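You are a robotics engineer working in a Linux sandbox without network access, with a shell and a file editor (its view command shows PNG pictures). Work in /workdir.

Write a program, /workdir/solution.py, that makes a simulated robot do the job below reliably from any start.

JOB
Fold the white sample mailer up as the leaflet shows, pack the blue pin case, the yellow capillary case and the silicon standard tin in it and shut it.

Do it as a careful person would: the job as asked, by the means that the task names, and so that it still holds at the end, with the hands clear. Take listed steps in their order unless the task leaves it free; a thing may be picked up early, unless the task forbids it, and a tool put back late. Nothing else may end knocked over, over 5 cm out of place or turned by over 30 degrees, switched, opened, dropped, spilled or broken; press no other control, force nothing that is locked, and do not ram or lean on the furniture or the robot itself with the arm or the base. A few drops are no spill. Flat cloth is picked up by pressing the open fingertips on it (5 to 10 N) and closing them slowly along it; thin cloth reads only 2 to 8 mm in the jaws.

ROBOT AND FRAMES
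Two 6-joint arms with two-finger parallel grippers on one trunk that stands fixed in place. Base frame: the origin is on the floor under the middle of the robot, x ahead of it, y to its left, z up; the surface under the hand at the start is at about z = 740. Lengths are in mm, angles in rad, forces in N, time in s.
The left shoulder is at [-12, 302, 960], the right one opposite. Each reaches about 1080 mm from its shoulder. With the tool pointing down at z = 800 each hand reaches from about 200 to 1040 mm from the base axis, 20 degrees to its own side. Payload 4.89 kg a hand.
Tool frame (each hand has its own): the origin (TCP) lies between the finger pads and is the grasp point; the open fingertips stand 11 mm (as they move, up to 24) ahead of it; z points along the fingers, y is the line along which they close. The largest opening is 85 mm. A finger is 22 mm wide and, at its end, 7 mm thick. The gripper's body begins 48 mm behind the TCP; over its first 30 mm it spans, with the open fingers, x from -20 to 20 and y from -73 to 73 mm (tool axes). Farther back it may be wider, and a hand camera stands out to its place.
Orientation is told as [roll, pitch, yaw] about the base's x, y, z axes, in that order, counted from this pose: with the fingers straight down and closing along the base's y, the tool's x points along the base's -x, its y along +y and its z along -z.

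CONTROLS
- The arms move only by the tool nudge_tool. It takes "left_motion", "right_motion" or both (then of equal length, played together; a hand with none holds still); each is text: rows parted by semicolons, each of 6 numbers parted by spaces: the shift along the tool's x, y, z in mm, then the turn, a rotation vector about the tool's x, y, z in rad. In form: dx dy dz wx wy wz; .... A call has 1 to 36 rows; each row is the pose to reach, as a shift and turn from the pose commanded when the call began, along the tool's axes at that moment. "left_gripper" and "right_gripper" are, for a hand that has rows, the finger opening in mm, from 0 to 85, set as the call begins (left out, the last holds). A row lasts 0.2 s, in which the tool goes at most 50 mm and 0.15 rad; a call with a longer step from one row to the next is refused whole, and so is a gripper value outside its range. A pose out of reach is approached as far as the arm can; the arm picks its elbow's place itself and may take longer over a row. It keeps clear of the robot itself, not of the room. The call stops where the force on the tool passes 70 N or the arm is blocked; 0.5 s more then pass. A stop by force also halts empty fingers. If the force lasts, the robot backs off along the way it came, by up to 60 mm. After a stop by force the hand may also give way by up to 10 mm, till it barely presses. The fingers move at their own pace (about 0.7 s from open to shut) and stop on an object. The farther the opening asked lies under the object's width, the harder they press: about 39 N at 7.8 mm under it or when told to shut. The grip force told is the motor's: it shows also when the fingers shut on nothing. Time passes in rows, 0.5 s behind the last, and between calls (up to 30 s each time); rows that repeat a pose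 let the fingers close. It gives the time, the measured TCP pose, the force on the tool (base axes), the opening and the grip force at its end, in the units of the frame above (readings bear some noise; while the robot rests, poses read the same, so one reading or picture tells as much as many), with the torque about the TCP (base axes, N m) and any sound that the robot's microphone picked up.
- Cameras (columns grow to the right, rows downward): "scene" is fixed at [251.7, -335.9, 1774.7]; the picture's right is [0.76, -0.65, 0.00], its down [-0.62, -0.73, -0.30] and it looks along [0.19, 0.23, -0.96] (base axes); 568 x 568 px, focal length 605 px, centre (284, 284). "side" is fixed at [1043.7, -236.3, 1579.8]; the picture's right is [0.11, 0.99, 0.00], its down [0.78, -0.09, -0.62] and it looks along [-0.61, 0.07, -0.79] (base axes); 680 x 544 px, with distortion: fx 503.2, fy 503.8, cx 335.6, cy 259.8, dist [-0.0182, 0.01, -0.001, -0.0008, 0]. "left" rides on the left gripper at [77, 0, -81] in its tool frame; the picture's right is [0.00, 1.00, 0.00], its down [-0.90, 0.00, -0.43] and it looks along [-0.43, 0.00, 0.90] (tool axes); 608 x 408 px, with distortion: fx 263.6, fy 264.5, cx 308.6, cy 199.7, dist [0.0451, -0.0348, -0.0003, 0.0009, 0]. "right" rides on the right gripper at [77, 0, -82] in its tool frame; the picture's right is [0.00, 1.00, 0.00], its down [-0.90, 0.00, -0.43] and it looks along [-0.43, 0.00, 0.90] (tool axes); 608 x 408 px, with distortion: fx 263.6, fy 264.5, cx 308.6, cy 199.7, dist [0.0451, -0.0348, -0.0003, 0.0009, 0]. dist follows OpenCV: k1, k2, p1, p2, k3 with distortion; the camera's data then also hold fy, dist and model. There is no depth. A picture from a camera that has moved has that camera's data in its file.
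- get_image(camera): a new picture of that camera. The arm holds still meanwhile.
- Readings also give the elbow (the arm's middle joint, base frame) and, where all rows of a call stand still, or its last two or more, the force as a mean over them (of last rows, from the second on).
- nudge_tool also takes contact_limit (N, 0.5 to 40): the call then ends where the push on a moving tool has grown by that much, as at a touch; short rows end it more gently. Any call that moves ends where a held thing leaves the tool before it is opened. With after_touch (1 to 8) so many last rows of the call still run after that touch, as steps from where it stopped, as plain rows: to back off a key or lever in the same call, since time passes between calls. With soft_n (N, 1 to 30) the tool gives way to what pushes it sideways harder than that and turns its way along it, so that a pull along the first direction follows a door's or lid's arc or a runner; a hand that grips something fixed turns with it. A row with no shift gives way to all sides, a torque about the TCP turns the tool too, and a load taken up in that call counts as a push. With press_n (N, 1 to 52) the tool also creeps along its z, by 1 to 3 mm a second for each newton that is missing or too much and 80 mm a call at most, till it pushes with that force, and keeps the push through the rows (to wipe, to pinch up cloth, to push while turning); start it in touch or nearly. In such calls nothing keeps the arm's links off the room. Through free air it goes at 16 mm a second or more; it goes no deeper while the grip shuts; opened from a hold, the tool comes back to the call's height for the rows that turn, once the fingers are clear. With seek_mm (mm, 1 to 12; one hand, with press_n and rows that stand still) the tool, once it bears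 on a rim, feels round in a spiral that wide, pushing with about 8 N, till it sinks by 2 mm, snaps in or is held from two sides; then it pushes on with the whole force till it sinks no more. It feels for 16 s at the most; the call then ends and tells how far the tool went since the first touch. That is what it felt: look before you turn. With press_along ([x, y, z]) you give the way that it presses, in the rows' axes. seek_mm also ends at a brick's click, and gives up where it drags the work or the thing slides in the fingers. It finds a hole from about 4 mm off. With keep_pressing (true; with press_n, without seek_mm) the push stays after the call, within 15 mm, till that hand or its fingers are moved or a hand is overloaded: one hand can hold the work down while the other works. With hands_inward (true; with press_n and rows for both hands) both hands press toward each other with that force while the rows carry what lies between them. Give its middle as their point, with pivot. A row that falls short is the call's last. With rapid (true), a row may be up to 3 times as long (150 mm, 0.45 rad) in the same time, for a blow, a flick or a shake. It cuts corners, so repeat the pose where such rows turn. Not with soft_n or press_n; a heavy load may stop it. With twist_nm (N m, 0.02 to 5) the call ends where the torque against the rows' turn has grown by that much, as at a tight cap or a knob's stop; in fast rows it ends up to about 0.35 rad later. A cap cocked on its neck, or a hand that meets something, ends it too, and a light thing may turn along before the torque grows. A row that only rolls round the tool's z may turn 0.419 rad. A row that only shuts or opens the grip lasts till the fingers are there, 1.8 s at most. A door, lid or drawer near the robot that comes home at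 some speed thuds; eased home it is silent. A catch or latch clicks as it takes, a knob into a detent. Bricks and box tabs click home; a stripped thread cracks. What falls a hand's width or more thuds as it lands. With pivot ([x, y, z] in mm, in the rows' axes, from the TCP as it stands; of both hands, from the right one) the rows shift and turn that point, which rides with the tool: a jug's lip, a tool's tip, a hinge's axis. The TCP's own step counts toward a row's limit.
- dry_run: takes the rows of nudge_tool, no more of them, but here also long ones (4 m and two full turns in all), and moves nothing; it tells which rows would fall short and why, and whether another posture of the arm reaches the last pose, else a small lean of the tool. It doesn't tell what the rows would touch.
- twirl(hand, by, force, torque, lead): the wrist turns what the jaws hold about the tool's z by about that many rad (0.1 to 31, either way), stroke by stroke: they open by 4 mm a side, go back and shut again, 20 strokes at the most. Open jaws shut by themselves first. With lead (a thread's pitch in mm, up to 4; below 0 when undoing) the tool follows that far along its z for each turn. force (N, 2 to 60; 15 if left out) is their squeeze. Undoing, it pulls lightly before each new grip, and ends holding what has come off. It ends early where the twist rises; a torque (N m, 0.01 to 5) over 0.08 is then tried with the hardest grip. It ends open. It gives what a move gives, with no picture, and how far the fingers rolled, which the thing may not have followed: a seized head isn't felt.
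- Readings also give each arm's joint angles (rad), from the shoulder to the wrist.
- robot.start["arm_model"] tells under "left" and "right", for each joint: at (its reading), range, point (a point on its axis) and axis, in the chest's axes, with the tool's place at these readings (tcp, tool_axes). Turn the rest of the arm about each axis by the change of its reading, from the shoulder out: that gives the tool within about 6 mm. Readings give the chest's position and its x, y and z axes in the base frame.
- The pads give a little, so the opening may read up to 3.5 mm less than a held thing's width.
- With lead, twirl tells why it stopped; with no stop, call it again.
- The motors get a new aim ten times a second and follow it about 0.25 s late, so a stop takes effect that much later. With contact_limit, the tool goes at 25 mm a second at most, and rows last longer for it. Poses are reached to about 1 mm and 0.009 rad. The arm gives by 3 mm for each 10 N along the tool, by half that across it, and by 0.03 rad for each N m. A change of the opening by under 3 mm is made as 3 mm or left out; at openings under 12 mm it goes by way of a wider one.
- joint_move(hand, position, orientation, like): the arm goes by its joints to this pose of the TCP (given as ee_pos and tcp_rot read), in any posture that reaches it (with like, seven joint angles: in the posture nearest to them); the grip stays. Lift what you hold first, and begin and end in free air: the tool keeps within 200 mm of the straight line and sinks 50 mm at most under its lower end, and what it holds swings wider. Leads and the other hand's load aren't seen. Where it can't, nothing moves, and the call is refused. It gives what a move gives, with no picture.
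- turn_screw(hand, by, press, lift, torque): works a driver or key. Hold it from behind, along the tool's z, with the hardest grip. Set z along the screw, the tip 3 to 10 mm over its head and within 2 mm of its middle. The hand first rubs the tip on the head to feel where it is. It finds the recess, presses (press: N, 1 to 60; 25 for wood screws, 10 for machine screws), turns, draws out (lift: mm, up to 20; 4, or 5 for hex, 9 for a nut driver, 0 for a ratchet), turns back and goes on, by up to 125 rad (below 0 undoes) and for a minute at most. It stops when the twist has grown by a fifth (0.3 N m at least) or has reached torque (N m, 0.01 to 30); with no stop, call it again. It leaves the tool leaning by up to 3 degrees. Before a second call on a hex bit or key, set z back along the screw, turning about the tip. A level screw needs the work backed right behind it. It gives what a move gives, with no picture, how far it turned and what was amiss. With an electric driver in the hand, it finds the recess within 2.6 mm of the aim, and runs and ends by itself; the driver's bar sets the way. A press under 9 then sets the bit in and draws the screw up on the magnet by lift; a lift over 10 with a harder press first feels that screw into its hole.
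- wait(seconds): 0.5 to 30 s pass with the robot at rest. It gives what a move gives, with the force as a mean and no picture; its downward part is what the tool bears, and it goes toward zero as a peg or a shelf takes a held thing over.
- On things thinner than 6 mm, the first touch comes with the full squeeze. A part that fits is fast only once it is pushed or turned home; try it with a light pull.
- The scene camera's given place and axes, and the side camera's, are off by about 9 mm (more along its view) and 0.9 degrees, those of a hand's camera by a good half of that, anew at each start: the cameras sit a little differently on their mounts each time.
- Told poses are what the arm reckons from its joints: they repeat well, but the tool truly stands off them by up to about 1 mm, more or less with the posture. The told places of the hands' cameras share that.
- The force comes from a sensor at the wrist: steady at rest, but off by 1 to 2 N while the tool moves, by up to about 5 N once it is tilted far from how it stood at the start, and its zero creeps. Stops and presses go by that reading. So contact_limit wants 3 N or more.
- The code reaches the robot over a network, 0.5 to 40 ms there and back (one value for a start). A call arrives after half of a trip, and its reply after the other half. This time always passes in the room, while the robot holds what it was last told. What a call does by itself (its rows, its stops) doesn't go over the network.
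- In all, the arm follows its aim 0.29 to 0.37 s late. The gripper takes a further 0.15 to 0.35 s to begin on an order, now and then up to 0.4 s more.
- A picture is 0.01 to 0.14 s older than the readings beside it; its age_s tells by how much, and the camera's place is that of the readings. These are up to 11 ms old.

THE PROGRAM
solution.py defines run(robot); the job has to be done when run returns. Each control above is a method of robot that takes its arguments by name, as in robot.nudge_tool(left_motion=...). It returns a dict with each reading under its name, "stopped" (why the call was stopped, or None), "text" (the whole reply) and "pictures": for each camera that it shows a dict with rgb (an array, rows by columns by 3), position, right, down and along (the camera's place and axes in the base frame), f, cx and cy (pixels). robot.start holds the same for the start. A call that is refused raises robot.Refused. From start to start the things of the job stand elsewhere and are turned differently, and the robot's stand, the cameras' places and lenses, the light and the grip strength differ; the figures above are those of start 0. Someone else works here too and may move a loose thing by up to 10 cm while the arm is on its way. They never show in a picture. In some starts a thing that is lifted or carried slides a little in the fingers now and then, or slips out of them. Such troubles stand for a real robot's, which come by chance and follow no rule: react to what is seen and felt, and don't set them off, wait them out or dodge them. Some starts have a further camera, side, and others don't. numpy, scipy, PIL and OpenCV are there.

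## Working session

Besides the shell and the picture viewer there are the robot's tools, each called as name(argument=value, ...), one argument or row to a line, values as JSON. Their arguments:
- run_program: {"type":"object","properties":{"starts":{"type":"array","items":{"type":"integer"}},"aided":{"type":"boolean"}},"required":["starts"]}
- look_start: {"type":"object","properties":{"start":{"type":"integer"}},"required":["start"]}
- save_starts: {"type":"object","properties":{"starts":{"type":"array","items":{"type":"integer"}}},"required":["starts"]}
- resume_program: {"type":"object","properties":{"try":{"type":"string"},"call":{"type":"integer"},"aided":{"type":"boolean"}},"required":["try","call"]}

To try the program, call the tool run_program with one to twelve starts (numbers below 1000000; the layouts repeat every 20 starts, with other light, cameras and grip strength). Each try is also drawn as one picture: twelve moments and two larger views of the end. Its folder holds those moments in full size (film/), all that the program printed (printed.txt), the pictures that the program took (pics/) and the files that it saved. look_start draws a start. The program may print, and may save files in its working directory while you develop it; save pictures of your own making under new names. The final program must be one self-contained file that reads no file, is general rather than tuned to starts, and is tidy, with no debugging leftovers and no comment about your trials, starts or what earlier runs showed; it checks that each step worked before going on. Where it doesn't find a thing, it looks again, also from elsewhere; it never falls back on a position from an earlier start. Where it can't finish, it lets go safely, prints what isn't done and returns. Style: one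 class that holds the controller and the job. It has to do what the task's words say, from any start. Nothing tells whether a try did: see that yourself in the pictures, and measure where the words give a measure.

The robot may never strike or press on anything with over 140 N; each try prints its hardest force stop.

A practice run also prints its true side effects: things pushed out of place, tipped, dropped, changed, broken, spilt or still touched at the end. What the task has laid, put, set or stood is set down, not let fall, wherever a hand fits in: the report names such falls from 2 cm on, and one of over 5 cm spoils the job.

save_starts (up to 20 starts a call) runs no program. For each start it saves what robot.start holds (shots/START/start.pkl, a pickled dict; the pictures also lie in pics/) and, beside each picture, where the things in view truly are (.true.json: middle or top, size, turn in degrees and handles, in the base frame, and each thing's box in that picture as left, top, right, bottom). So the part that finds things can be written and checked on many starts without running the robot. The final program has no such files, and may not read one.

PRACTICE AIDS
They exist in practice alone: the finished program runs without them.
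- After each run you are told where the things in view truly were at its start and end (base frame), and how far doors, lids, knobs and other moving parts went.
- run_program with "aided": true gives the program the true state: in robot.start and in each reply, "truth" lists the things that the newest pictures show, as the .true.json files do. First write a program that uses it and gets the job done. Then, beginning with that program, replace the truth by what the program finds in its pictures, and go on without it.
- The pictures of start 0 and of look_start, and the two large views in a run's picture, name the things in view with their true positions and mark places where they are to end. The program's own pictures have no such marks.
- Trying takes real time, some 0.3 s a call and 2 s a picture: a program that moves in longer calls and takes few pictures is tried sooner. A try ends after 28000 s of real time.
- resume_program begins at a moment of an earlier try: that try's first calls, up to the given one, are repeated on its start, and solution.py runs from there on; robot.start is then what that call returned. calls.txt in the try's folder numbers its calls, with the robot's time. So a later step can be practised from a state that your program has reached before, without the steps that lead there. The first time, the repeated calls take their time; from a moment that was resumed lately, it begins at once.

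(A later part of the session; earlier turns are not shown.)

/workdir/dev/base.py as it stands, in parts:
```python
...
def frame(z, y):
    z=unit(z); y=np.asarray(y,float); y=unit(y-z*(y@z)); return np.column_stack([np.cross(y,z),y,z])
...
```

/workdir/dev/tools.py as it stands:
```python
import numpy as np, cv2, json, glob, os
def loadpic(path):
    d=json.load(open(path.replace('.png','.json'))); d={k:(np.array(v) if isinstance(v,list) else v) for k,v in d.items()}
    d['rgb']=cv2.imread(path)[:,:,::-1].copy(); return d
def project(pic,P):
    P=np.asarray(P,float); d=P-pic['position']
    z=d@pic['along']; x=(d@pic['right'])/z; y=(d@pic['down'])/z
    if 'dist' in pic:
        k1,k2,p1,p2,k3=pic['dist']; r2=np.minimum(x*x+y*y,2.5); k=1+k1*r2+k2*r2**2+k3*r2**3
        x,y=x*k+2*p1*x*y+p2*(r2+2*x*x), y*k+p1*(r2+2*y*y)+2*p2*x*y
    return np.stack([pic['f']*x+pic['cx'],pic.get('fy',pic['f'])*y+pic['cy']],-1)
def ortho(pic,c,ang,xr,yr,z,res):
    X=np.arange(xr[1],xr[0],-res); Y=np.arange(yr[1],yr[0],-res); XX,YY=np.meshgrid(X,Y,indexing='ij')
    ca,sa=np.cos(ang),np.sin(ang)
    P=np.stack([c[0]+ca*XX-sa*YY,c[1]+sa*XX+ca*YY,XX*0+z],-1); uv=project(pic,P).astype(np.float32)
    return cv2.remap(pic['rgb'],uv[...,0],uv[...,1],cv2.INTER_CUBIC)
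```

View /workdir/pics/a.png

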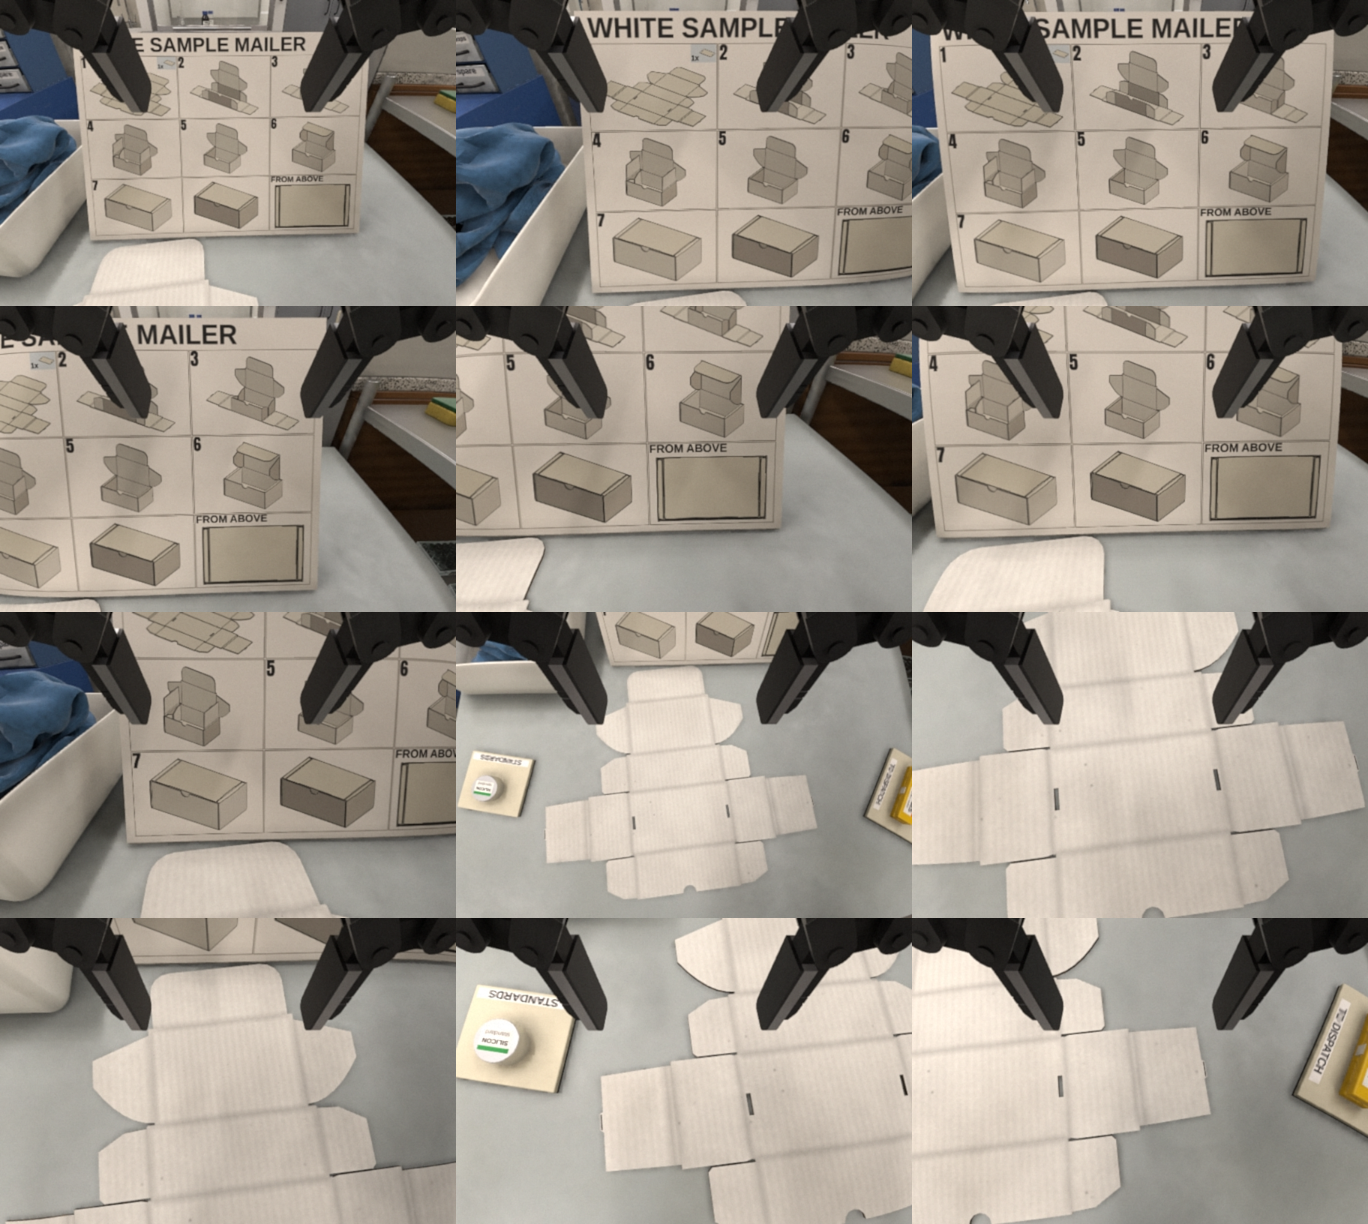

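```bash
cd /workdir; python3 - <<'E'
import pickle,json,glob,numpy as np
s=pickle.load(open('shots/0/start.pkl','rb'))
print(s.keys())
print(json.dumps(s['arm_model']))
for n in range(20):
    T={}
    for f in glob.glob(f'shots/{n}/pics/*.true.json'):
        for t in json.load(open(f))['things']: T[t['name']]=t
    m=T['white sample mailer']; a=np.radians(m['yaw']+90); c=np.array(m['centre'][:2])
    R=np.array([[np.cos(a),np.sin(a)],[-np.sin(a),np.cos(a)]])
    out=f"{n:2d} c {c} a {np.degrees(a):4.0f} "
    for k in ['mailer leaflet','dispatch board','standards board','laundry basket']:
        if k in T: out+=f"| {k[:4]} {np.round(R@(np.array(T[k]['centre'][:2])-c)).astype(int)} {(T[k]['yaw']-m['yaw']+180)%360-180:.0f} "
    print(out, [k for k in T if 'mailer' not in k and 'board' not in k and 'case' not in k and 'tin' not in k and k!='laundry basket'][:0])
print([ (k,T[k].get('size'),T[k].get('foot_top_z')) for k in T if 'sample mailer' not in k])
E
```

```text
dict_keys(['stopped', 'text', 'clock', 'left_ee_pos', 'left_tcp_rot', 'left_ft_force', 'left_ft_torque', 'left_grip_width', 'left_grasp_force', 'left_joint angles', 'left_elbow', 'right_ee_pos', 'right_tcp_rot', 'right_ft_force', 'right_ft_torque', 'right_grip_width', 'right_grasp_force', 'right_joint angles', 'right_elbow', 'chest position', 'chest axes', 'pictures', 'arm_model'])
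{"left": {"at": [0.54786, 0.46548, 0.0, 1.39853, 1.86419, 1.5708, 0.54838], "range": [[-2.96706, 2.96706], [-1.65806, 1.95477], [0.0, 0.0], [0.03491, 2.86234], [-1.15192, 4.76475], [-2.96706, 2.96706], [-3.05433, 3.05433]], "point": [[60.0, 420.0, 0.0], [-11.9, 302.2, 0.0], [-11.9, 302.2, 0.0], [219.2, 314.7, 379.8], [539.6, 119.2, 266.4], [473.4, 10.8, 266.4], [558.8, -41.3, 166.5]], "axis": [[0.0, 0.0, -1.0], [0.5208, 0.8537, 0.0], [0.0, 0.0, 0.0], [0.5208, 0.8537, 0.0], [-0.5208, -0.8537, 0.0], [0.8537, -0.5208, 0.0001], [0.0, 0.0001, 1.0]], "slides": [false, false, false, false, false, false, false], "tcp": [558.8, -41.3, 24.4], "tool_axes": [[-1.0, -0.0006, 0.0], [-0.0006, 1.0, -0.0001], [0.0, -0.0001, -1.0]]}, "right": {"at": [-0.61279, 0.08674, 0.0, 1.90712, 1.99352, 1.57115, -0.61313], "range": [[-2.96706, 2.96706], [-1.65806, 1.95477], [0.0, 0.0], [0.03491, 2.86234], [-1.15192, 4.76475], [-2.96706, 2.96706], [-3.05433, 3.05433]], "point": [[60.0, -420.0, 0.0], [139.4, -307.1, 0.0], [139.4, -307.1, 0.0], [94.1, -435.4, 423.4], [386.5, -641.0, 262.5], [459.6, -537.1, 262.5], [541.4, -594.7, 162.5]], "axis": [[0.0, 0.0, 1.0], [0.5751, 0.8181, 0.0], [0.0, 0.0, 0.0], [0.5751, 0.8181, 0.0], [-0.5751, -0.8181, 0.0], [-0.8181, 0.5751, 0.0003], [-0.0004, -0.0001, -1.0]], "slides": [false, false, false, false, false, false, false], "tcp": [541.3, -594.7, 20.4], "tool_axes": [[-1.0, -0.0004, 0.0004], [-0.0004, 1.0, -0.0001], [-0.0004, -0.0001, -1.0]]}}
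 0 c [ 463. -155.] a  -32 | mail [294 206] 35 | disp [ 148 -287] 169  []
 1 c [427. -56.] a   11 | disp [ -51 -364] -57  []
 2 c [476. -45.] a   16 | disp [ -38 -424] -63 | stan [167 242] -142  []
 3 c [375. -70.] a    1 | mail [391 -25] 0 | disp [ 167 -305] 160  []
 4 c [388.  11.] a   -8 | mail [378 -43] 1 | disp [  42 -353] -144  []
 5 c [476. -92.] a    0 | disp [   9 -325] 11 | stan [ 70 378] 68  []
 6 c [375.  -4.] a    4 | mail [398 -28] 2 | disp [ 140 -276] -16 | stan [137 374] 4  []
 7 c [360. -43.] a   14 | mail [ 360 -186] -17 | disp [  73 -398] 45 | stan [188 213] 11  []
 8 c [379. -33.] a   -7 | mail [388  53] 6 | disp [  50 -316] 32  []
 9 c [478.  29.] a    7 | mail [ 372 -121] -6 | disp [ -35 -425] -127 | laun [411 253] -97  []
10 c [415.  96.] a   17 | mail [ 347 -237] -18 | disp [ -22 -387] -7 | laun [456 158] -107  []
11 c [372.  21.] a    4 | mail [ 391 -155] -4 | disp [ -17 -351] 168  []
12 c [466.  17.] a    0 | disp [ 105 -308] -2 | stan [131 319] -129  []
13 c [406.  83.] a  -50 | mail [321 210] 45 | disp [ 377 -161] -106 | stan [-140  233] -11 | laun [ 35 426] -40  []
14 c [479.  -8.] a    2 | disp [ 127 -277] 18  []
15 c [376.   8.] a   32 | disp [  -1 -335] -23 | laun [519 115] -122  []
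16 c [403.  65.] a   18 | stan [160 199] -8  []
17 c [441.  76.] a  -23 | disp [ 146 -380] 94 | stan [ -8 302] -6 | laun [216 422] -67  []
18 c [441. -66.] a  -29 | mail [366 110] 19 | disp [ 216 -374] 154 | laun [175 435] -61  []
19 c [366.  82.] a  -27 | mail [369 175] 30 | disp [ 167 -303] -100 | stan [  3 316] -86  []
[('blue pin case', [80.0, 50.0, 16.0], [748.0, 764.0]), ('yellow capillary case', [100.0, 30.0, 16.0], [748.0, 764.0]), ('silicon standard tin', [43.0, 42.0, 16.0], [748.0, 764.0]), ('lint-free cloth', None, None), ('standards board', [110.0, 100.0, 8.0], [740.0, 748.0]), ('dispatch board', [140.0, 170.0, 8.0], [740.0, 748.0]), ('mailer leaflet', [420.0, 193.0, 265.0], [740.0, 1005.0])]
```

```bash
cd /workdir; cat > dev/geo.py <<'E'
import numpy as np, pickle, glob, json, cv2
from scipy.spatial import cKDTree
from scipy.spatial.transform import Rotation as Rot
from scipy.optimize import least_squares
def mir(p): return [(x,-y) for x,y in p]
# name: parent, hinge point (flat), fold direction (outward unit), polygon (flat)
PAN={'base':(None,None,None,[(-51.5,-88),(51.5,-88),(51.5,88),(-51.5,88)]),
 'front':('base',(-51.5,0),(-1,0),[(-51.5,-85),(-119.5,-85),(-119.5,85),(-51.5,85)]),
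 'back':('base',(51.5,0),(1,0),[(51.5,-85),(119.5,-85),(119.5,85),(51.5,85)]),
 'lid':('back',(119.5,0),(1,0),[(119.5,-77),(219,-77),(219,77),(119.5,77)]),
 'tuck':('lid',(219,0),(1,0),[(219,-72),(262,-72),(275,-65),(280,-52),(280,52),(275,65),(262,72),(219,72)])}
for s,n in ((1,'L'),(-1,'R')):
    f=(lambda p:p) if s>0 else mir
    ear=[(54,84.7),(54,128),(58,132),(100,132),(115.7,105.7),(115.7,84.7)]
    PAN['be'+n]=('back',(0,s*84.7),(0,s),f(ear))
    PAN['fe'+n]=('front',(0,s*84.7),(0,s),f([(-x,y) for x,y in ear]))
    PAN['wing'+n]=('lid',(0,s*77),(0,s),f([(122,77),(126,92),(135,106),(150,124),(165,136),(193,136),(213,77)]))
    PAN['out'+n]=('base',(0,s*88),(0,s),f([(-53,88),(53,88),(53,156),(-53,156)]))
    PAN['top'+n]=('out'+n,(0,s*156),(0,s),f([(-53,156),(53,156),(53,163),(-53,163)]))
    PAN['in'+n]=('top'+n,(0,s*163),(0,s),f([(-48,163),(48,163),(45.5,229),(-45.5,229)]))
def fk(ang):
    T={}
    for n,(par,hp,d,poly) in PAN.items():
        if par is None: T[n]=(np.eye(3),np.array([0,0,1.25])); continue
        R=Rot.from_rotvec(np.cross([*d,0],[0,0,1])*np.radians(ang.get(n,0))).as_matrix(); h=np.array([*hp,0.])
        Rp,tp=T[par]; T[n]=(Rp@R,tp+Rp@(h-R@h))
    return T
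def polydist(xy,poly):
    poly=np.array(poly,float); a=poly; b=np.roll(poly,-1,0); e=b-a
    t=np.clip(((xy[:,None]-a)*e).sum(-1)/(e*e).sum(-1),0,1); d=np.linalg.norm(xy[:,None]-a-t[...,None]*e,axis=-1).min(1)
    cr=e[:,0]*(xy[:,None,1]-a[:,1])-e[:,1]*(xy[:,None,0]-a[:,0]); ins=(cr>=0).all(1)|(cr<=0).all(1)
    return np.where(ins,0,d)
def boxpts(lo,hi,d=4):
    g=[np.linspace(a,b,max(2,int(np.ceil((b-a)/d))+1)) for a,b in zip(lo,hi)]
    I=np.stack(np.meshgrid(*[np.arange(len(x)) for x in g],indexing='ij'),-1).reshape(-1,3)
    m=np.any((I==0)|(I==[len(x)-1 for x in g]),1); I=I[m]
    return np.stack([g[k][I[:,k]] for k in range(3)],1)
def link(a,b,r,hx,d=4):
    a,b=np.array(a,float),np.array(b,float); n=int(np.linalg.norm(b-a)/d)+2; P=[]
    for c in np.linspace(a,b,n):
        for t in np.linspace(0,2*np.pi,8,endpoint=False):
            for x in np.linspace(-hx,hx,4): P.append([x,c[0]+r*np.cos(t),c[1]+r*np.sin(t)])
    return np.array(P)
def cyl(r,z0,z1,d=6):
    return np.array([[r*np.cos(t),r*np.sin(t),z] for z in np.arange(z0,z1+.1,d) for t in np.linspace(0,2*np.pi,int(2*np.pi*r/d),endpoint=False)])
_g={}
def grip(w):
    w=round(w)
    if w in _g: return _g[w]
    a=w/2-5.7; J1=np.array([13.2+a,60.9+np.sqrt(57.49**2-a*a)]); J2=J1+[18,-6.5]; tip=J1[1]+44.5
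    q=np.radians(46*(1-w/85)); D=np.array([30.6,54.9])+np.array([[np.cos(q),-np.sin(q)],[np.sin(q),np.cos(q)]])@[31.5,-3.76]
    pad=boxpts([-11,w/2,tip-37.5],[11,w/2+7,tip],3); 
    rest=np.vstack([boxpts([-11,w/2+7,tip-37.5],[11,w/2+12,tip-8],4),link(J1,J2,6,13),link((w/2+10,tip-34),J2,6,13),link(J2,D,6,13),link(D,(30.6,54.9),6,13),link((13.2,60.9),J1,6,19.5)])
    both=lambda P:np.vstack([P,P*[1,-1,1]])-[0,0,138.2]
    body=np.vstack([boxpts([-20,-37.5,60],[20,37.5,75],5),cyl(37.5,0,60),cyl(45,-160,0,10),boxpts([20,-15,15],[70,15,30],6)])-[0,0,138.2]
    _g[w]={'pad':both(pad),'link':both(rest),'body':body,'cam':boxpts([62,-22,-117],[100,22,-78],5)}
    return _g[w]
def hand(p,R,w): return {k:p+v@R.T for k,v in grip(w).items()}
def clear(H,ang,skip=(),thr=8):
    """H: hand parts in box frame. returns sorted list of near contacts"""
    T=fk(ang); out=[]
    for k,P in H.items():
        z=P[:,2].min()
        if z<thr and (k,'table') not in skip: out.append((round(z,1),k,'table'))
        for n,(R,t) in T.items():
            if (k,n) in skip: continue
            L=(P-t)@R; m=np.abs(L[:,2])<thr+2
            if m.any():
                d=np.hypot(polydist(L[m,:2],PAN[n][3]),L[m,2]).min()-1.25
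                if d<thr: out.append((round(d,1),k,n))
    return sorted(out)
def handhand(A,B):
    a=np.vstack(list(A.values())); b=np.vstack(list(B.values())); return cKDTree(a).query(b)[0].min()
class Arm:
    def __init__(s,start,h):
        m=start['arm_model'][h]; s.i=[0,1,3,4,5,6]
        s.q0=np.array(m['at'])[s.i]; s.rng=np.array(m['range'])[s.i]; C=np.array(start['chest position'])
        s.pt=np.array(m['point'])[s.i]+C; s.ax=np.array(m['axis'])[s.i]; s.tcp=np.array(m['tcp'])+C; s.Rt=np.array(m['tool_axes']).T
    def fk(s,q):
        R=np.eye(3); t=np.zeros(3); P=[]
        for k in range(6):
            P.append(R@s.pt[k]+t); Rk=Rot.from_rotvec(s.ax[k]*(q[k]-s.q0[k])).as_matrix()
            t=t+R@(s.pt[k]-Rk@s.pt[k]); R=R@Rk
        return R@s.tcp+t,R@s.Rt,np.array(P)
    def ik(s,p,R,q=None):
        def f(q):
            a,b,_=s.fk(q); return np.r_[(a-p)/200,Rot.from_matrix(b@R.T).as_rotvec()]
        r=least_squares(f,s.q0 if q is None else q,method='lm'); return r.x,np.linalg.norm(r.fun)
def layout(n):
    T={}
    for f in glob.glob(f'/workdir/shots/{n}/pics/*.true.json'):
        for t in json.load(open(f))['things']: T[t['name']]=t
    return pickle.load(open(f'/workdir/shots/{n}/start.pkl','rb')),T
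E
cat runs/013_start14/calls.txt | cut -c1-220; cat runs/013_start14/printed.txt
```

```text
1 0.1 s get_image
2 3.3 s nudge_tool
3 4.8 s nudge_tool
4 6.5 s nudge_tool
5 7.3 s nudge_tool
6 9.2 s nudge_tool
7 11.1 s nudge_tool
8 12.7 s nudge_tool
9 14.4 s nudge_tool
10 16.0 s nudge_tool
11 16.0 s get_image
12 16.9 s nudge_tool
13 16.9 s get_image
14 18.6 s nudge_tool
15 22.2 s nudge_tool
16 30.7 s wait
17 30.8 s get_image
18 32.8 s nudge_tool
19 32.8 s get_image
l p [512.6, -17.2, 757.0] F [-7.8, 5.4, 35.5] T [-0.07, 0.17, 0.01] w 85.6
r p [357.2, -41.3, 765.9] F [-6.9, -2.5, 1.1] T [0.01, 0.13, -0.05] w 0.0 l p [513.9, -18.0, 757.1] F [-3.9, 3.3, 35.0] T [0.03, 0.14, -0.02] w 86.1
13 r p [359.1, -41.2, 779.6] F [-7.6, -1.6, -1.9] T [0.06, 0.13, -0.08] w 0.0
26 r p [365.1, -41.3, 794.8] F [-9.8, -0.1, 0.4] T [0.11, 0.2, -0.05] w 0.0
39 r p [374.2, -40.8, 807.7] F [-7.8, -0.3, 1.6] T [0.06, 0.2, -0.03] w 0.0
 t=16 [481.0, -8.0, 741.0] -88.0 0 {'front wall': 38.9} n 11
released t=17 [481.0, -8.0, 741.0] -88.0 0 {'front wall': 14.1} n 11
r p [448.0, -29.0, 797.3] F [-1.4, -1.0, 3.3] T [0.04, 0.04, -0.04] w 0.0
r p [447.8, -28.9, 797.4] F [-1.3, -1.0, 2.1] T [0.04, 0.02, -0.04] w 0.0
 t=31 [483.0, -8.0, 741.0] -88.0 0 {'front wall': 131.9} n 11
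r p [374.4, -31.7, 798.8] F [0.7, 0.0, 0.4] T [0.07, 0.1, -0.02] w 0.0
  back t=33 [483.0, -8.0, 741.0] -88.0 0 {'front wall': 77.6} n 11
```

```bash
cd /workdir; cat > /tmp/v.py <<'E'
import sys; sys.path.insert(0,'dev')
from tools import *; from geo import *
ims=[]
for n in range(20):
    s,T=layout(n); m=T['white sample mailer']; a=np.radians(m['yaw']+90); c=np.array(m['centre'][:2])
    p=s['pictures']['scene']; p={k:(np.array(v) if isinstance(v,list) else v) for k,v in p.items()}
    o=ortho(p,c,a,(-250,500),(-500,500),790,3.0)[:,:,::-1].copy()
    px=lambda X,Y:(int((500-Y)/3),int((500-X)/3))
    for sg in (1,-1): cv2.rectangle(o,px(60,sg*229),px(-60,sg*345),(0,0,255),1)
    for k in ('laundry basket','mailer leaflet'):
        if k in T:
            t=T[k]; b=np.radians(t['yaw'])-a; R=np.array([[np.cos(a),np.sin(a)],[-np.sin(a),np.cos(a)]]); cc=R@(np.array(t['centre'][:2])-c)
            P=[cc+np.array([[np.cos(b),-np.sin(b)],[np.sin(b),np.cos(b)]])@[i*t['size'][0]/2,j*t['size'][1]/2] for i,j in ((1,1),(1,-1),(-1,-1),(-1,1))]
            cv2.polylines(o,[np.array([px(*q) for q in P])],True,(0,255,0))
            if n==13: print(t)
    cv2.putText(o,str(n),(5,20),0,0.7,(0,255,255),2); ims.append(o)
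cv2.imwrite('pics/a.png',np.vstack([np.hstack(ims[i:i+4]) for i in range(0,20,4)]))
E
python3 /tmp/v.py
```

```text
{'name': 'laundry basket', 'centre': [755.0, 330.0, 785.0], 'size': [300.0, 230.0, 90.0], 'yaw': -180.0, 'tilt': 0, 'foot_top_z': [740.0, 830.0], 'box': [264, 124, 441, 309]}
{'name': 'mailer leaflet', 'centre': [773.0, -28.0, 873.0], 'size': [420.0, 193.0, 265.0], 'yaw': -95.0, 'tilt': 0, 'foot_top_z': [740.0, 1005.0], 'box': [-54, 157, 260, 403]}
```

View /workdir/pics/a.png

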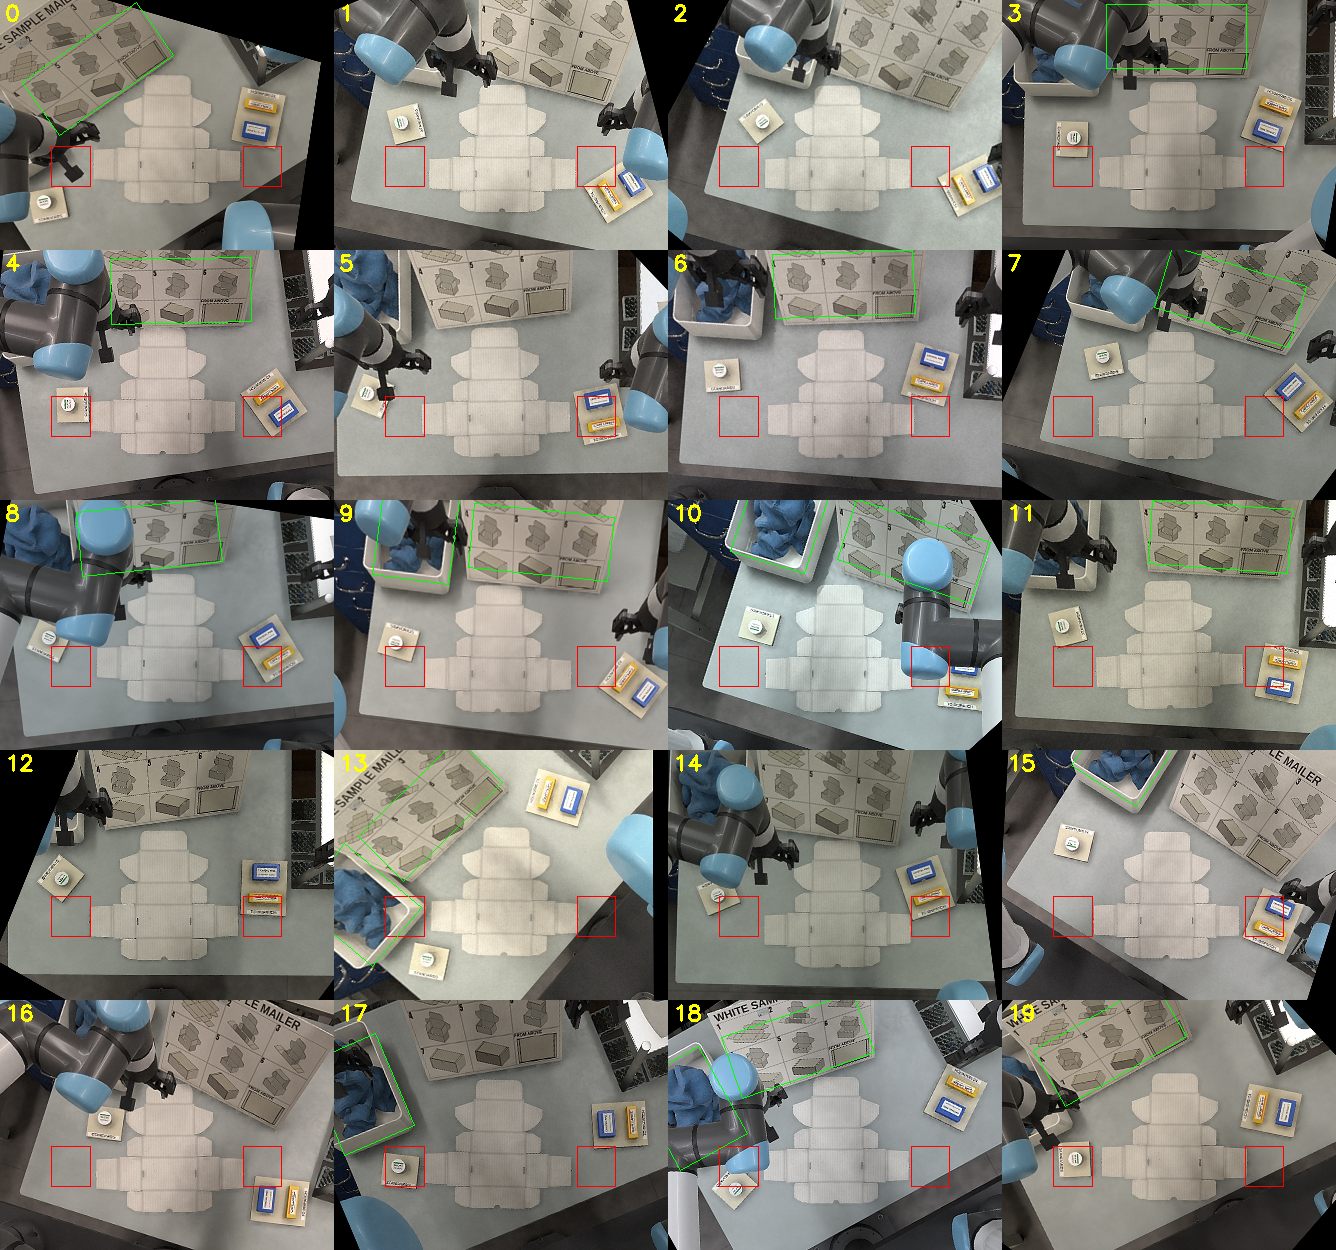

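```bash
cd /workdir; python3 - <<'E'
s=open('dev/geo.py').read()
s=s.replace("link((w/2+10,tip-34),J2,6,13),","link((w/2+10,tip-34),J2,6,13),link((w/2+9,tip-11),J2+[3,0],3,11),")
open('dev/geo.py','w').write(s)
E
cat > dev/core.py <<'E'
import numpy as np
import cv2
from scipy.spatial.transform import Rotation

HANDS = ('left', 'right')
HAND = {1: 'left', -1: 'right'}
DOWN = np.diag([-1.0, 1.0, -1.0])
UP = np.array([0.0, 0.0, 1.0])
TABLE = 740.0
CARD = 2.5


def unit(v):
    v = np.asarray(v, float)
    return v / np.linalg.norm(v)


def turn(axis, degrees):
    return Rotation.from_rotvec(np.asarray(axis, float) * np.radians(degrees)).as_matrix()


def tool(yaw=0.0, back=0.0, left=0.0):
    """Tool axes: turned by yaw, the wrist leaning toward +x and +y by so many degrees."""
    z = -unit([np.tan(np.radians(back)), np.tan(np.radians(left)), 1.0])
    tilt = Rotation.align_vectors([z], [-UP])[0].as_matrix()
    return tilt @ turn(UP, yaw) @ DOWN


def tip(opening):
    """Where the middle of the fingertips is, in tool axes."""
    return np.array([0.0, 0.0, np.interp(opening, [0, 15, 30, 45, 60, 72, 85], [24.3, 24.5, 23.9, 22.2, 19.0, 16.0, 11.2])])


def foremost(axes, direction):
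    """The corner or edge of the shut fingertips that leads in a direction, in tool axes."""
    d = axes.T @ unit(direction)
    return tip(0) + [11 * np.clip(d[0] / 0.1, -1, 1), 7 * np.clip(d[1] / 0.1, -1, 1), 0]


def swing(hinge, flat, toward, radius, angle):
    """Point on the outer face of a flap folded by angle, and the direction in which it goes on folding."""
    c, s = np.cos(np.radians(angle)), np.sin(np.radians(angle))
    flat, toward = np.asarray(flat, float), np.asarray(toward, float)
    normal = c * toward - s * flat
    return hinge + radius * (c * flat + s * toward) - CARD / 2 * normal, normal


class Core:
    def __init__(self, robot):
        self.robot = robot
        self.now = dict(robot.start)
        self.aim = {h: self.measured(h) for h in HANDS}
        self.holding = set()
        self.origin, self.axes = np.zeros(3), np.eye(3)

    def measured(self, hand):
        return (np.array(self.now[hand + '_ee_pos'], float),
                Rotation.from_euler('xyz', self.now[hand + '_tcp_rot']).as_matrix() @ DOWN)

    def force(self, hand):
        return self.axes.T @ np.array(self.now[hand + '_ft_force'], float)

    def at(self, point, axes, offset):
        """The TCP pose that puts a point of the tool on a point of the mailer's frame."""
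        axes = self.axes @ axes
        return self.origin + self.axes @ np.asarray(point, float) - axes @ offset, axes

    def where(self, hand, offset):
        p, axes = self.measured(hand)
        return self.axes.T @ (p + axes @ offset - self.origin)

    def move(self, paths, grip=None, step=40.0, **options):
        """Takes each hand through its poses; returns why it was stopped, if it was."""
        rows = {}
        for hand, poses in paths.items():
            rows[hand], (p0, r0) = [], self.aim[hand]
            for p1, r1 in poses:
                spin = Rotation.from_matrix(r0.T @ r1).as_rotvec()
                n = max(1, int(np.ceil(max(np.linalg.norm(p1 - p0) / step, np.linalg.norm(spin) / 0.14))))
                rows[hand] += [(p0 + (p1 - p0) * k / n, r0 @ Rotation.from_rotvec(spin * k / n).as_matrix()) for k in range(1, n + 1)]
                p0, r0 = p1, r1
        count = max(map(len, rows.values()))
        for first in range(0, count, 36):
            call = {hand + '_gripper': float(w) for hand, w in (grip or {}).items()}
            for hand, poses in rows.items():
                p0, r0 = self.aim[hand]
                part = [poses[min(k, len(poses) - 1)] for k in range(first, min(first + 36, count))]
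                call[hand + '_motion'] = '; '.join(
                    ' '.join('%.4f' % v for v in [*r0.T @ (p - p0), *Rotation.from_matrix(r0.T @ r).as_rotvec()]) for p, r in part)
                self.aim[hand] = part[-1]
            self.now.update(self.robot.nudge_tool(**call, **options))
            if self.now['stopped'] or 'press_n' in options:
                self.settle(*paths)
            if self.now['stopped']:
                return self.now['stopped']
        return None

    def settle(self, *hands):
        for hand in hands:
            self.aim[hand] = self.measured(hand)

    def travel(self, paths, grip=None):
        """A move through free air."""
        stopped = self.move(paths, grip)
        if stopped:
            print('STOP', stopped)
        for hand, poses in paths.items():
            e = np.linalg.norm(self.measured(hand)[0] - poses[-1][0])
            if e > 3: print('OFF', hand, round(e, 1), self.now['text'][:300])
        self.settle(*paths)

    def shifted(self, hand, by):
        p, axes = self.aim[hand]
        return p + self.axes @ np.asarray(by, float), axes

    def push(self, hand, poses, direction, newtons, **options):
        along = self.aim[hand][1].T @ self.axes @ unit(direction)
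        return self.move({hand: poses}, press_n=newtons, press_along=[float(v) for v in along], **options)

    def wait(self, seconds):
        self.now.update(self.robot.wait(seconds=seconds))

    # ---- holding the card down

    def press_down(self, hand):
        self.push(hand, [self.aim[hand]] * 4, -UP, 35, keep_pressing=True)
        self.holding.add(hand)

    # ---- paths

    @staticmethod
    def front_wall_path(last):
        hinge = np.array([-51.5, -30, CARD / 2])
        for angle in np.linspace(56, last, 14):
            lean = np.interp(angle, [50, 65, 100, 146], [0, 25, 25, 35])
            axes = tool(0, -lean, -10)
            slid = np.interp(angle, [50, 65], [1, 12])
            if angle + lean < 90:
                point = swing(hinge, (-1, 0, 0), UP, 68, angle)[0] + slid * axes[:, 2]
            else:
                point = swing(hinge, (-1, 0, 0), UP, 68 - slid, angle)[0]
            yield angle, point, axes, tip(0) + [-11, 0, 0]

    @staticmethod
    def back_wall_path(first, last):
        for angle in np.arange(last, first - 0.1, -5)[::-1]:
            lean = np.interp(angle, [50, 60, 100, 120, 146], [0, 25, 15, 25, 15])
            axes = tool(np.interp(angle, [50, 80], [-19, 0]), lean, np.interp(angle, [50, 75, 120, 135], [-10, -25, -25, -10]))
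            hinge = np.array([51.5, np.interp(angle, [120, 126, 136], [-100, -65, -30]), CARD / 2])
            slid = np.interp(angle, [50, 65, 95, 120, 126, 136], [1, 16, 25, 35, 45, 96])
            if angle + lean < 90:
                point = swing(hinge, (1, 0, 0), UP, 153.5, angle)[0] + slid * axes[:, 2]
            else:
                point = swing(hinge, (1, 0, 0), UP, 153.5 - slid, angle)[0]
            yield angle, point, axes, tip(0) + [11, 0, 0]

    @staticmethod
    def ear_path(side, end, wall, first, last):
        """end: -1 for the front wall's ear, 1 for the back wall's."""
        rise = np.array([end * np.cos(np.radians(wall)), 0, np.sin(np.radians(wall))])
        inward = np.array([-end * rise[2], 0, end * rise[0]])
        hinge = np.array([end * 51.5, side * 84.7, CARD / 2]) + 22 * rise
        for angle in np.linspace(first, last, 15):
            if end > 0:
                axes = tool(side * np.interp(angle, [30, 130], [-90, 0]), np.interp(angle, [-20, 0, 50, 90, 130, 168], [35, 28, 5, -5, -15, -18]),
                            side * np.interp(angle, [50, 90, 130, 168], [33, 33, 25, 15]))
            else:
                axes = tool(0, np.interp(angle, [-20, 0, 60, 120], [-25, -15, -8, 3]), side * np.interp(angle, [0, 60, 110, 168], [5, 28, 28, 10]))
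            point, normal = swing(hinge, (0, side, 0), inward, np.interp(angle, [90, 168], [36, 37]), angle)
            yield angle, point, axes, foremost(axes, normal)
E
cat > /tmp/c1.py <<'E'
import sys; sys.path.insert(0,'dev')
from geo import *; from core import *
def H(point,axes,off,w=0): return hand(np.asarray(point,float)-axes@off,axes,w)
def rep(tag,Hh,ang,other=None,skip=()):
    c=clear(Hh,ang,skip,thr=7); z=min(Hh[k][:,2].min() for k in ('link','body','cam'))
    print(tag,[(float(d),a,b) for d,a,b in c],'hh %.0f'%handhand(Hh,other) if other else '','minz %.0f'%z)
if __name__=='__main__':
  hold=H((28,0,2.5),tool(0,30,0),tip(85),85)
  for a,p,R,o in Core.front_wall_path(146): rep('F%.0f'%a,H(p,R,o),{'front':a},hold)
  rep('hold',hold,{'front':150})
  hold=H((-12,-25,2.5),tool(0,-8,0),tip(85),85)
  for a,p,R,o in Core.back_wall_path(55,90): rep('B%.0f'%a,H(p,R,o),{'front':87,'back':a-5,'lid':9},hold)
  rep('hold',hold,{'front':87,'back':85,'lid':9})
  hold=H((0,190,2.5),tool(-60,0,0),tip(60),60)
  for a,p,R,o in Core.back_wall_path(66,146): 
    rep('B%.0f'%a,H(p,R,o),{'front':87,'back':a},hold); print('    ',clear(hold,{'front':87,'back':a},[('pad','table'),('pad','inL'),('link','inL'),('pad','topL'),('pad','outL')],12))
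  hold=H((-5,70,2.5),tool(0,-8,0),tip(70),70)
  for a,p,R,o in Core.ear_path(-1,1,87,-25,168): rep('be%.0f'%a,H(p,R,o),{'front':87,'back':87,'beR':a},hold)
  for a,p,R,o in Core.ear_path(-1,-1,87,-25,168): rep('fe%.0f'%a,H(p,R,o),{'front':87,'back':87,'beR':95,'feR':a},hold)
  rep('hold',hold,{'front':87,'back':87})
E
python3 /tmp/c1.py
```

```text
F56 [(-0.1, 'pad', 'front'), (0.1, 'link', 'front')] hh 75 minz 54
F63 [(-0.4, 'link', 'front'), (-0.1, 'pad', 'front')] hh 81 minz 49
F70 [(-0.2, 'pad', 'front'), (0.4, 'link', 'front')] hh 76 minz 49
F77 [(-0.0, 'pad', 'front'), (1.6, 'link', 'front')] hh 69 minz 51
F84 [(-0.2, 'pad', 'front'), (2.3, 'link', 'front')] hh 63 minz 53
F91 [(-0.3, 'pad', 'front'), (2.9, 'link', 'front')] hh 56 minz 53
F98 [(-0.4, 'pad', 'front'), (3.5, 'link', 'front')] hh 50 minz 53
F104 [(-0.6, 'pad', 'front'), (4.2, 'link', 'front')] hh 46 minz 51
F111 [(-0.7, 'pad', 'front'), (4.8, 'link', 'front')] hh 42 minz 49
F118 [(-0.8, 'pad', 'front'), (5.3, 'link', 'front')] hh 40 minz 46
F125 [(-0.9, 'pad', 'front'), (5.7, 'link', 'front')] hh 38 minz 42
F132 [(-1.0, 'pad', 'front'), (5.9, 'link', 'front')] hh 37 minz 37
F139 [(-1.1, 'pad', 'front'), (6.1, 'link', 'front')] hh 35 minz 32
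F146 [(-1.2, 'pad', 'front'), (5.8, 'link', 'front')] hh 33 minz 26
hold [(-3.1, 'pad', 'table'), (-1.0, 'pad', 'base'), (1.3, 'link', 'base'), (3.8, 'link', 'table')]  minz 4
B55 [(-1.0, 'pad', 'wingR'), (1.0, 'link', 'wingR'), (4.7, 'link', 'tuck')] hh 95 minz 120
B60 [(-1.2, 'link', 'wingR'), (-1.0, 'pad', 'wingR'), (4.0, 'link', 'tuck')] hh 109 minz 119
B65 [(-1.2, 'link', 'wingR'), (-1.2, 'pad', 'wingR'), (5.2, 'link', 'tuck')] hh 97 minz 121
B70 [(-1.2, 'link', 'wingR'), (-1.2, 'pad', 'wingR')] hh 91 minz 123
B75 [(-1.2, 'pad', 'wingR'), (-0.6, 'link', 'wingR')] hh 87 minz 125
B80 [(-1.2, 'pad', 'wingR'), (0.1, 'link', 'wingR')] hh 80 minz 127
B85 [(-1.2, 'pad', 'wingR'), (0.1, 'link', 'wingR')] hh 72 minz 128
B90 [(-1.2, 'pad', 'wingR'), (0.0, 'link', 'wingR')] hh 66 minz 127
hold [(-1.2, 'pad', 'base'), (0.8, 'pad', 'table'), (6.2, 'link', 'base')]  minz 9
B66 [(-1.2, 'link', 'wingR'), (-0.6, 'pad', 'wingR'), (2.0, 'link', 'tuck'), (6.9, 'link', 'lid')] hh 251 minz 121
     [(np.float64(7.7), 'link', 'topL'), (np.float64(8.3), 'link', 'outL'), (np.float64(10.2), 'link', 'table')]
B71 [(-0.3, 'pad', 'wingR'), (-0.1, 'link', 'wingR')] hh 252 minz 124
     [(np.float64(7.7), 'link', 'topL'), (np.float64(8.3), 'link', 'outL'), (np.float64(10.2), 'link', 'table')]
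B76 [(-0.1, 'pad', 'wingR'), (0.7, 'link', 'wingR')] hh 249 minz 126
     [(np.float64(7.7), 'link', 'topL'), (np.float64(8.3), 'link', 'outL'), (np.float64(10.2), 'link', 'table')]
B81 [(-0.0, 'pad', 'wingR'), (1.3, 'link', 'wingR')] hh 243 minz 127
     [(np.float64(7.7), 'link', 'topL'), (np.float64(8.3), 'link', 'outL'), (np.float64(10.2), 'link', 'table')]
B86 [(-0.3, 'pad', 'wingR'), (1.4, 'link', 'wingR')] hh 239 minz 128
     [(np.float64(7.7), 'link', 'topL'), (np.float64(8.3), 'link', 'outL'), (np.float64(10.2), 'link', 'table')]
B91 [(-0.5, 'pad', 'wingR'), (1.5, 'link', 'wingR')] hh 235 minz 127
     [(np.float64(7.7), 'link', 'topL'), (np.float64(8.3), 'link', 'outL'), (np.float64(10.2), 'link', 'table')]
B96 [(-0.7, 'pad', 'wingR'), (1.5, 'link', 'wingR')] hh 232 minz 125
     [(np.float64(7.7), 'link', 'topL'), (np.float64(8.3), 'link', 'outL'), (np.float64(10.2), 'link', 'table')]
B101 [(-1.0, 'pad', 'wingR'), (1.6, 'link', 'wingR')] hh 230 minz 122
     [(np.float64(7.7), 'link', 'topL'), (np.float64(8.3), 'link', 'outL'), (np.float64(10.2), 'link', 'table')]
B106 [(-1.2, 'pad', 'wingR'), (2.0, 'link', 'wingR')] hh 228 minz 117
     [(np.float64(7.7), 'link', 'topL'), (np.float64(8.3), 'link', 'outL'), (np.float64(10.2), 'link', 'table')]
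B111 [(-1.0, 'pad', 'wingR'), (2.3, 'link', 'wingR')] hh 227 minz 111
     [(np.float64(7.7), 'link', 'topL'), (np.float64(8.3), 'link', 'outL'), (np.float64(10.2), 'link', 'table')]
B116 [(-1.2, 'pad', 'wingR'), (2.6, 'link', 'wingR')] hh 226 minz 104
     [(np.float64(7.7), 'link', 'topL'), (np.float64(8.3), 'link', 'outL'), (np.float64(10.2), 'link', 'table')]
B121 [(-1.2, 'pad', 'wingR'), (2.9, 'link', 'wingR')] hh 217 minz 96
     [(np.float64(7.7), 'link', 'topL'), (np.float64(8.3), 'link', 'outL'), (np.float64(10.2), 'link', 'table')]
B126 [(-1.1, 'pad', 'lid'), (3.6, 'pad', 'wingR'), (3.7, 'link', 'wingR'), (4.0, 'link', 'lid')] hh 180 minz 85
     [(np.float64(7.7), 'link', 'topL'), (np.float64(8.3), 'link', 'outL'), (np.float64(10.2), 'link', 'table')]
B131 [(-1.1, 'pad', 'lid'), (4.6, 'link', 'lid'), (5.5, 'pad', 'back')] hh 155 minz 62
     [(np.float64(7.7), 'link', 'topL'), (np.float64(8.3), 'link', 'outL'), (np.float64(10.2), 'link', 'table'), (np.float64(11.9), 'link', 'wingL')]
B136 [(-1.1, 'pad', 'back'), (5.4, 'link', 'back')] hh 136 minz 40
     [(np.float64(7.7), 'link', 'topL'), (np.float64(7.8), 'link', 'wingL'), (np.float64(8.3), 'link', 'outL'), (np.float64(10.2), 'link', 'table')]
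B141 [(-1.1, 'pad', 'back'), (5.5, 'link', 'back')] hh 136 minz 38
     [(np.float64(7.7), 'link', 'topL'), (np.float64(8.3), 'link', 'outL'), (np.float64(8.6), 'link', 'wingL'), (np.float64(10.2), 'link', 'table')]
B146 [(-1.2, 'pad', 'back'), (5.5, 'link', 'back')] hh 135 minz 34
     [(np.float64(7.7), 'link', 'topL'), (np.float64(8.3), 'link', 'outL'), (np.float64(9.7), 'link', 'wingL'), (np.float64(10.2), 'link', 'table')]
be-25 [(-1.2, 'link', 'beR'), (-0.0, 'pad', 'beR')] hh 126 minz 18
be-11 [(-1.2, 'link', 'beR'), (-0.0, 'pad', 'beR'), (5.1, 'link', 'wingR')] hh 124 minz 20
be3 [(-1.2, 'link', 'beR'), (-0.3, 'pad', 'beR')] hh 125 minz 19
be16 [(-1.1, 'link', 'beR'), (-0.0, 'pad', 'beR'), (5.8, 'pad', 'outR')] hh 134 minz 13
be30 [(-0.9, 'link', 'beR'), (-0.0, 'pad', 'beR'), (6.9, 'pad', 'outR')] hh 129 minz 15
be44 [(-0.7, 'link', 'beR'), (-0.0, 'pad', 'beR')] hh 122 minz 16
be58 [(-0.2, 'link', 'beR'), (-0.0, 'pad', 'beR')] hh 115 minz 16
be72 [(-0.1, 'pad', 'beR'), (0.2, 'link', 'beR')] hh 106 minz 16
be85 [(-0.1, 'pad', 'beR'), (0.7, 'link', 'beR')] hh 97 minz 16
be99 [(-0.1, 'pad', 'beR'), (0.8, 'link', 'beR')] hh 85 minz 17
be113 [(-0.1, 'pad', 'beR'), (0.7, 'link', 'beR')] hh 69 minz 18
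be127 [(-0.1, 'pad', 'beR'), (0.7, 'link', 'beR')] hh 55 minz 19
be140 [(-0.0, 'pad', 'beR'), (1.0, 'link', 'beR')] hh 41 minz 19
be154 [(-0.0, 'pad', 'beR'), (1.6, 'link', 'beR')] hh 30 minz 19
be168 [(-0.0, 'pad', 'beR'), (2.3, 'link', 'beR'), (6.9, 'pad', 'back')] hh 20 minz 20
fe-25 [(-0.0, 'pad', 'feR'), (0.2, 'link', 'feR')] hh 93 minz 20
fe-11 [(-0.0, 'pad', 'feR'), (1.2, 'link', 'feR')] hh 85 minz 22
fe3 [(-0.2, 'pad', 'feR'), (1.3, 'link', 'feR')] hh 85 minz 24
fe16 [(-0.0, 'pad', 'feR'), (0.4, 'link', 'feR')] hh 92 minz 23
fe30 [(-0.3, 'link', 'feR'), (-0.0, 'pad', 'feR')] hh 95 minz 22
fe44 [(-0.5, 'link', 'feR'), (-0.0, 'pad', 'feR')] hh 98 minz 21
fe58 [(-0.4, 'link', 'feR'), (-0.0, 'pad', 'feR')] hh 100 minz 20
fe72 [(-0.6, 'link', 'feR'), (-0.0, 'pad', 'feR')] hh 94 minz 21
fe85 [(-0.9, 'link', 'feR'), (-0.3, 'pad', 'feR')] hh 86 minz 22
fe99 [(-0.7, 'pad', 'beR'), (-0.6, 'link', 'feR'), (-0.2, 'link', 'beR'), (-0.1, 'pad', 'feR')] hh 78 minz 23
fe113 [(-0.5, 'link', 'feR'), (-0.0, 'pad', 'feR'), (0.2, 'link', 'beR'), (1.0, 'pad', 'beR')] hh 68 minz 23
fe127 [(-0.7, 'link', 'feR'), (-0.0, 'pad', 'feR'), (3.2, 'link', 'beR'), (4.8, 'pad', 'beR')] hh 53 minz 24
fe140 [(-0.7, 'link', 'feR'), (-0.0, 'pad', 'feR'), (3.4, 'link', 'beR')] hh 39 minz 25
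fe154 [(-0.5, 'link', 'feR'), (-0.0, 'pad', 'feR')] hh 27 minz 26
fe168 [(-0.8, 'link', 'feR'), (-0.0, 'pad', 'feR'), (3.0, 'link', 'front')] hh 17 minz 27
hold [(-1.2, 'pad', 'base'), (-1.2, 'pad', 'outL'), (0.8, 'pad', 'table'), (6.2, 'link', 'base'), (6.2, 'link', 'outL')]  minz 9
```

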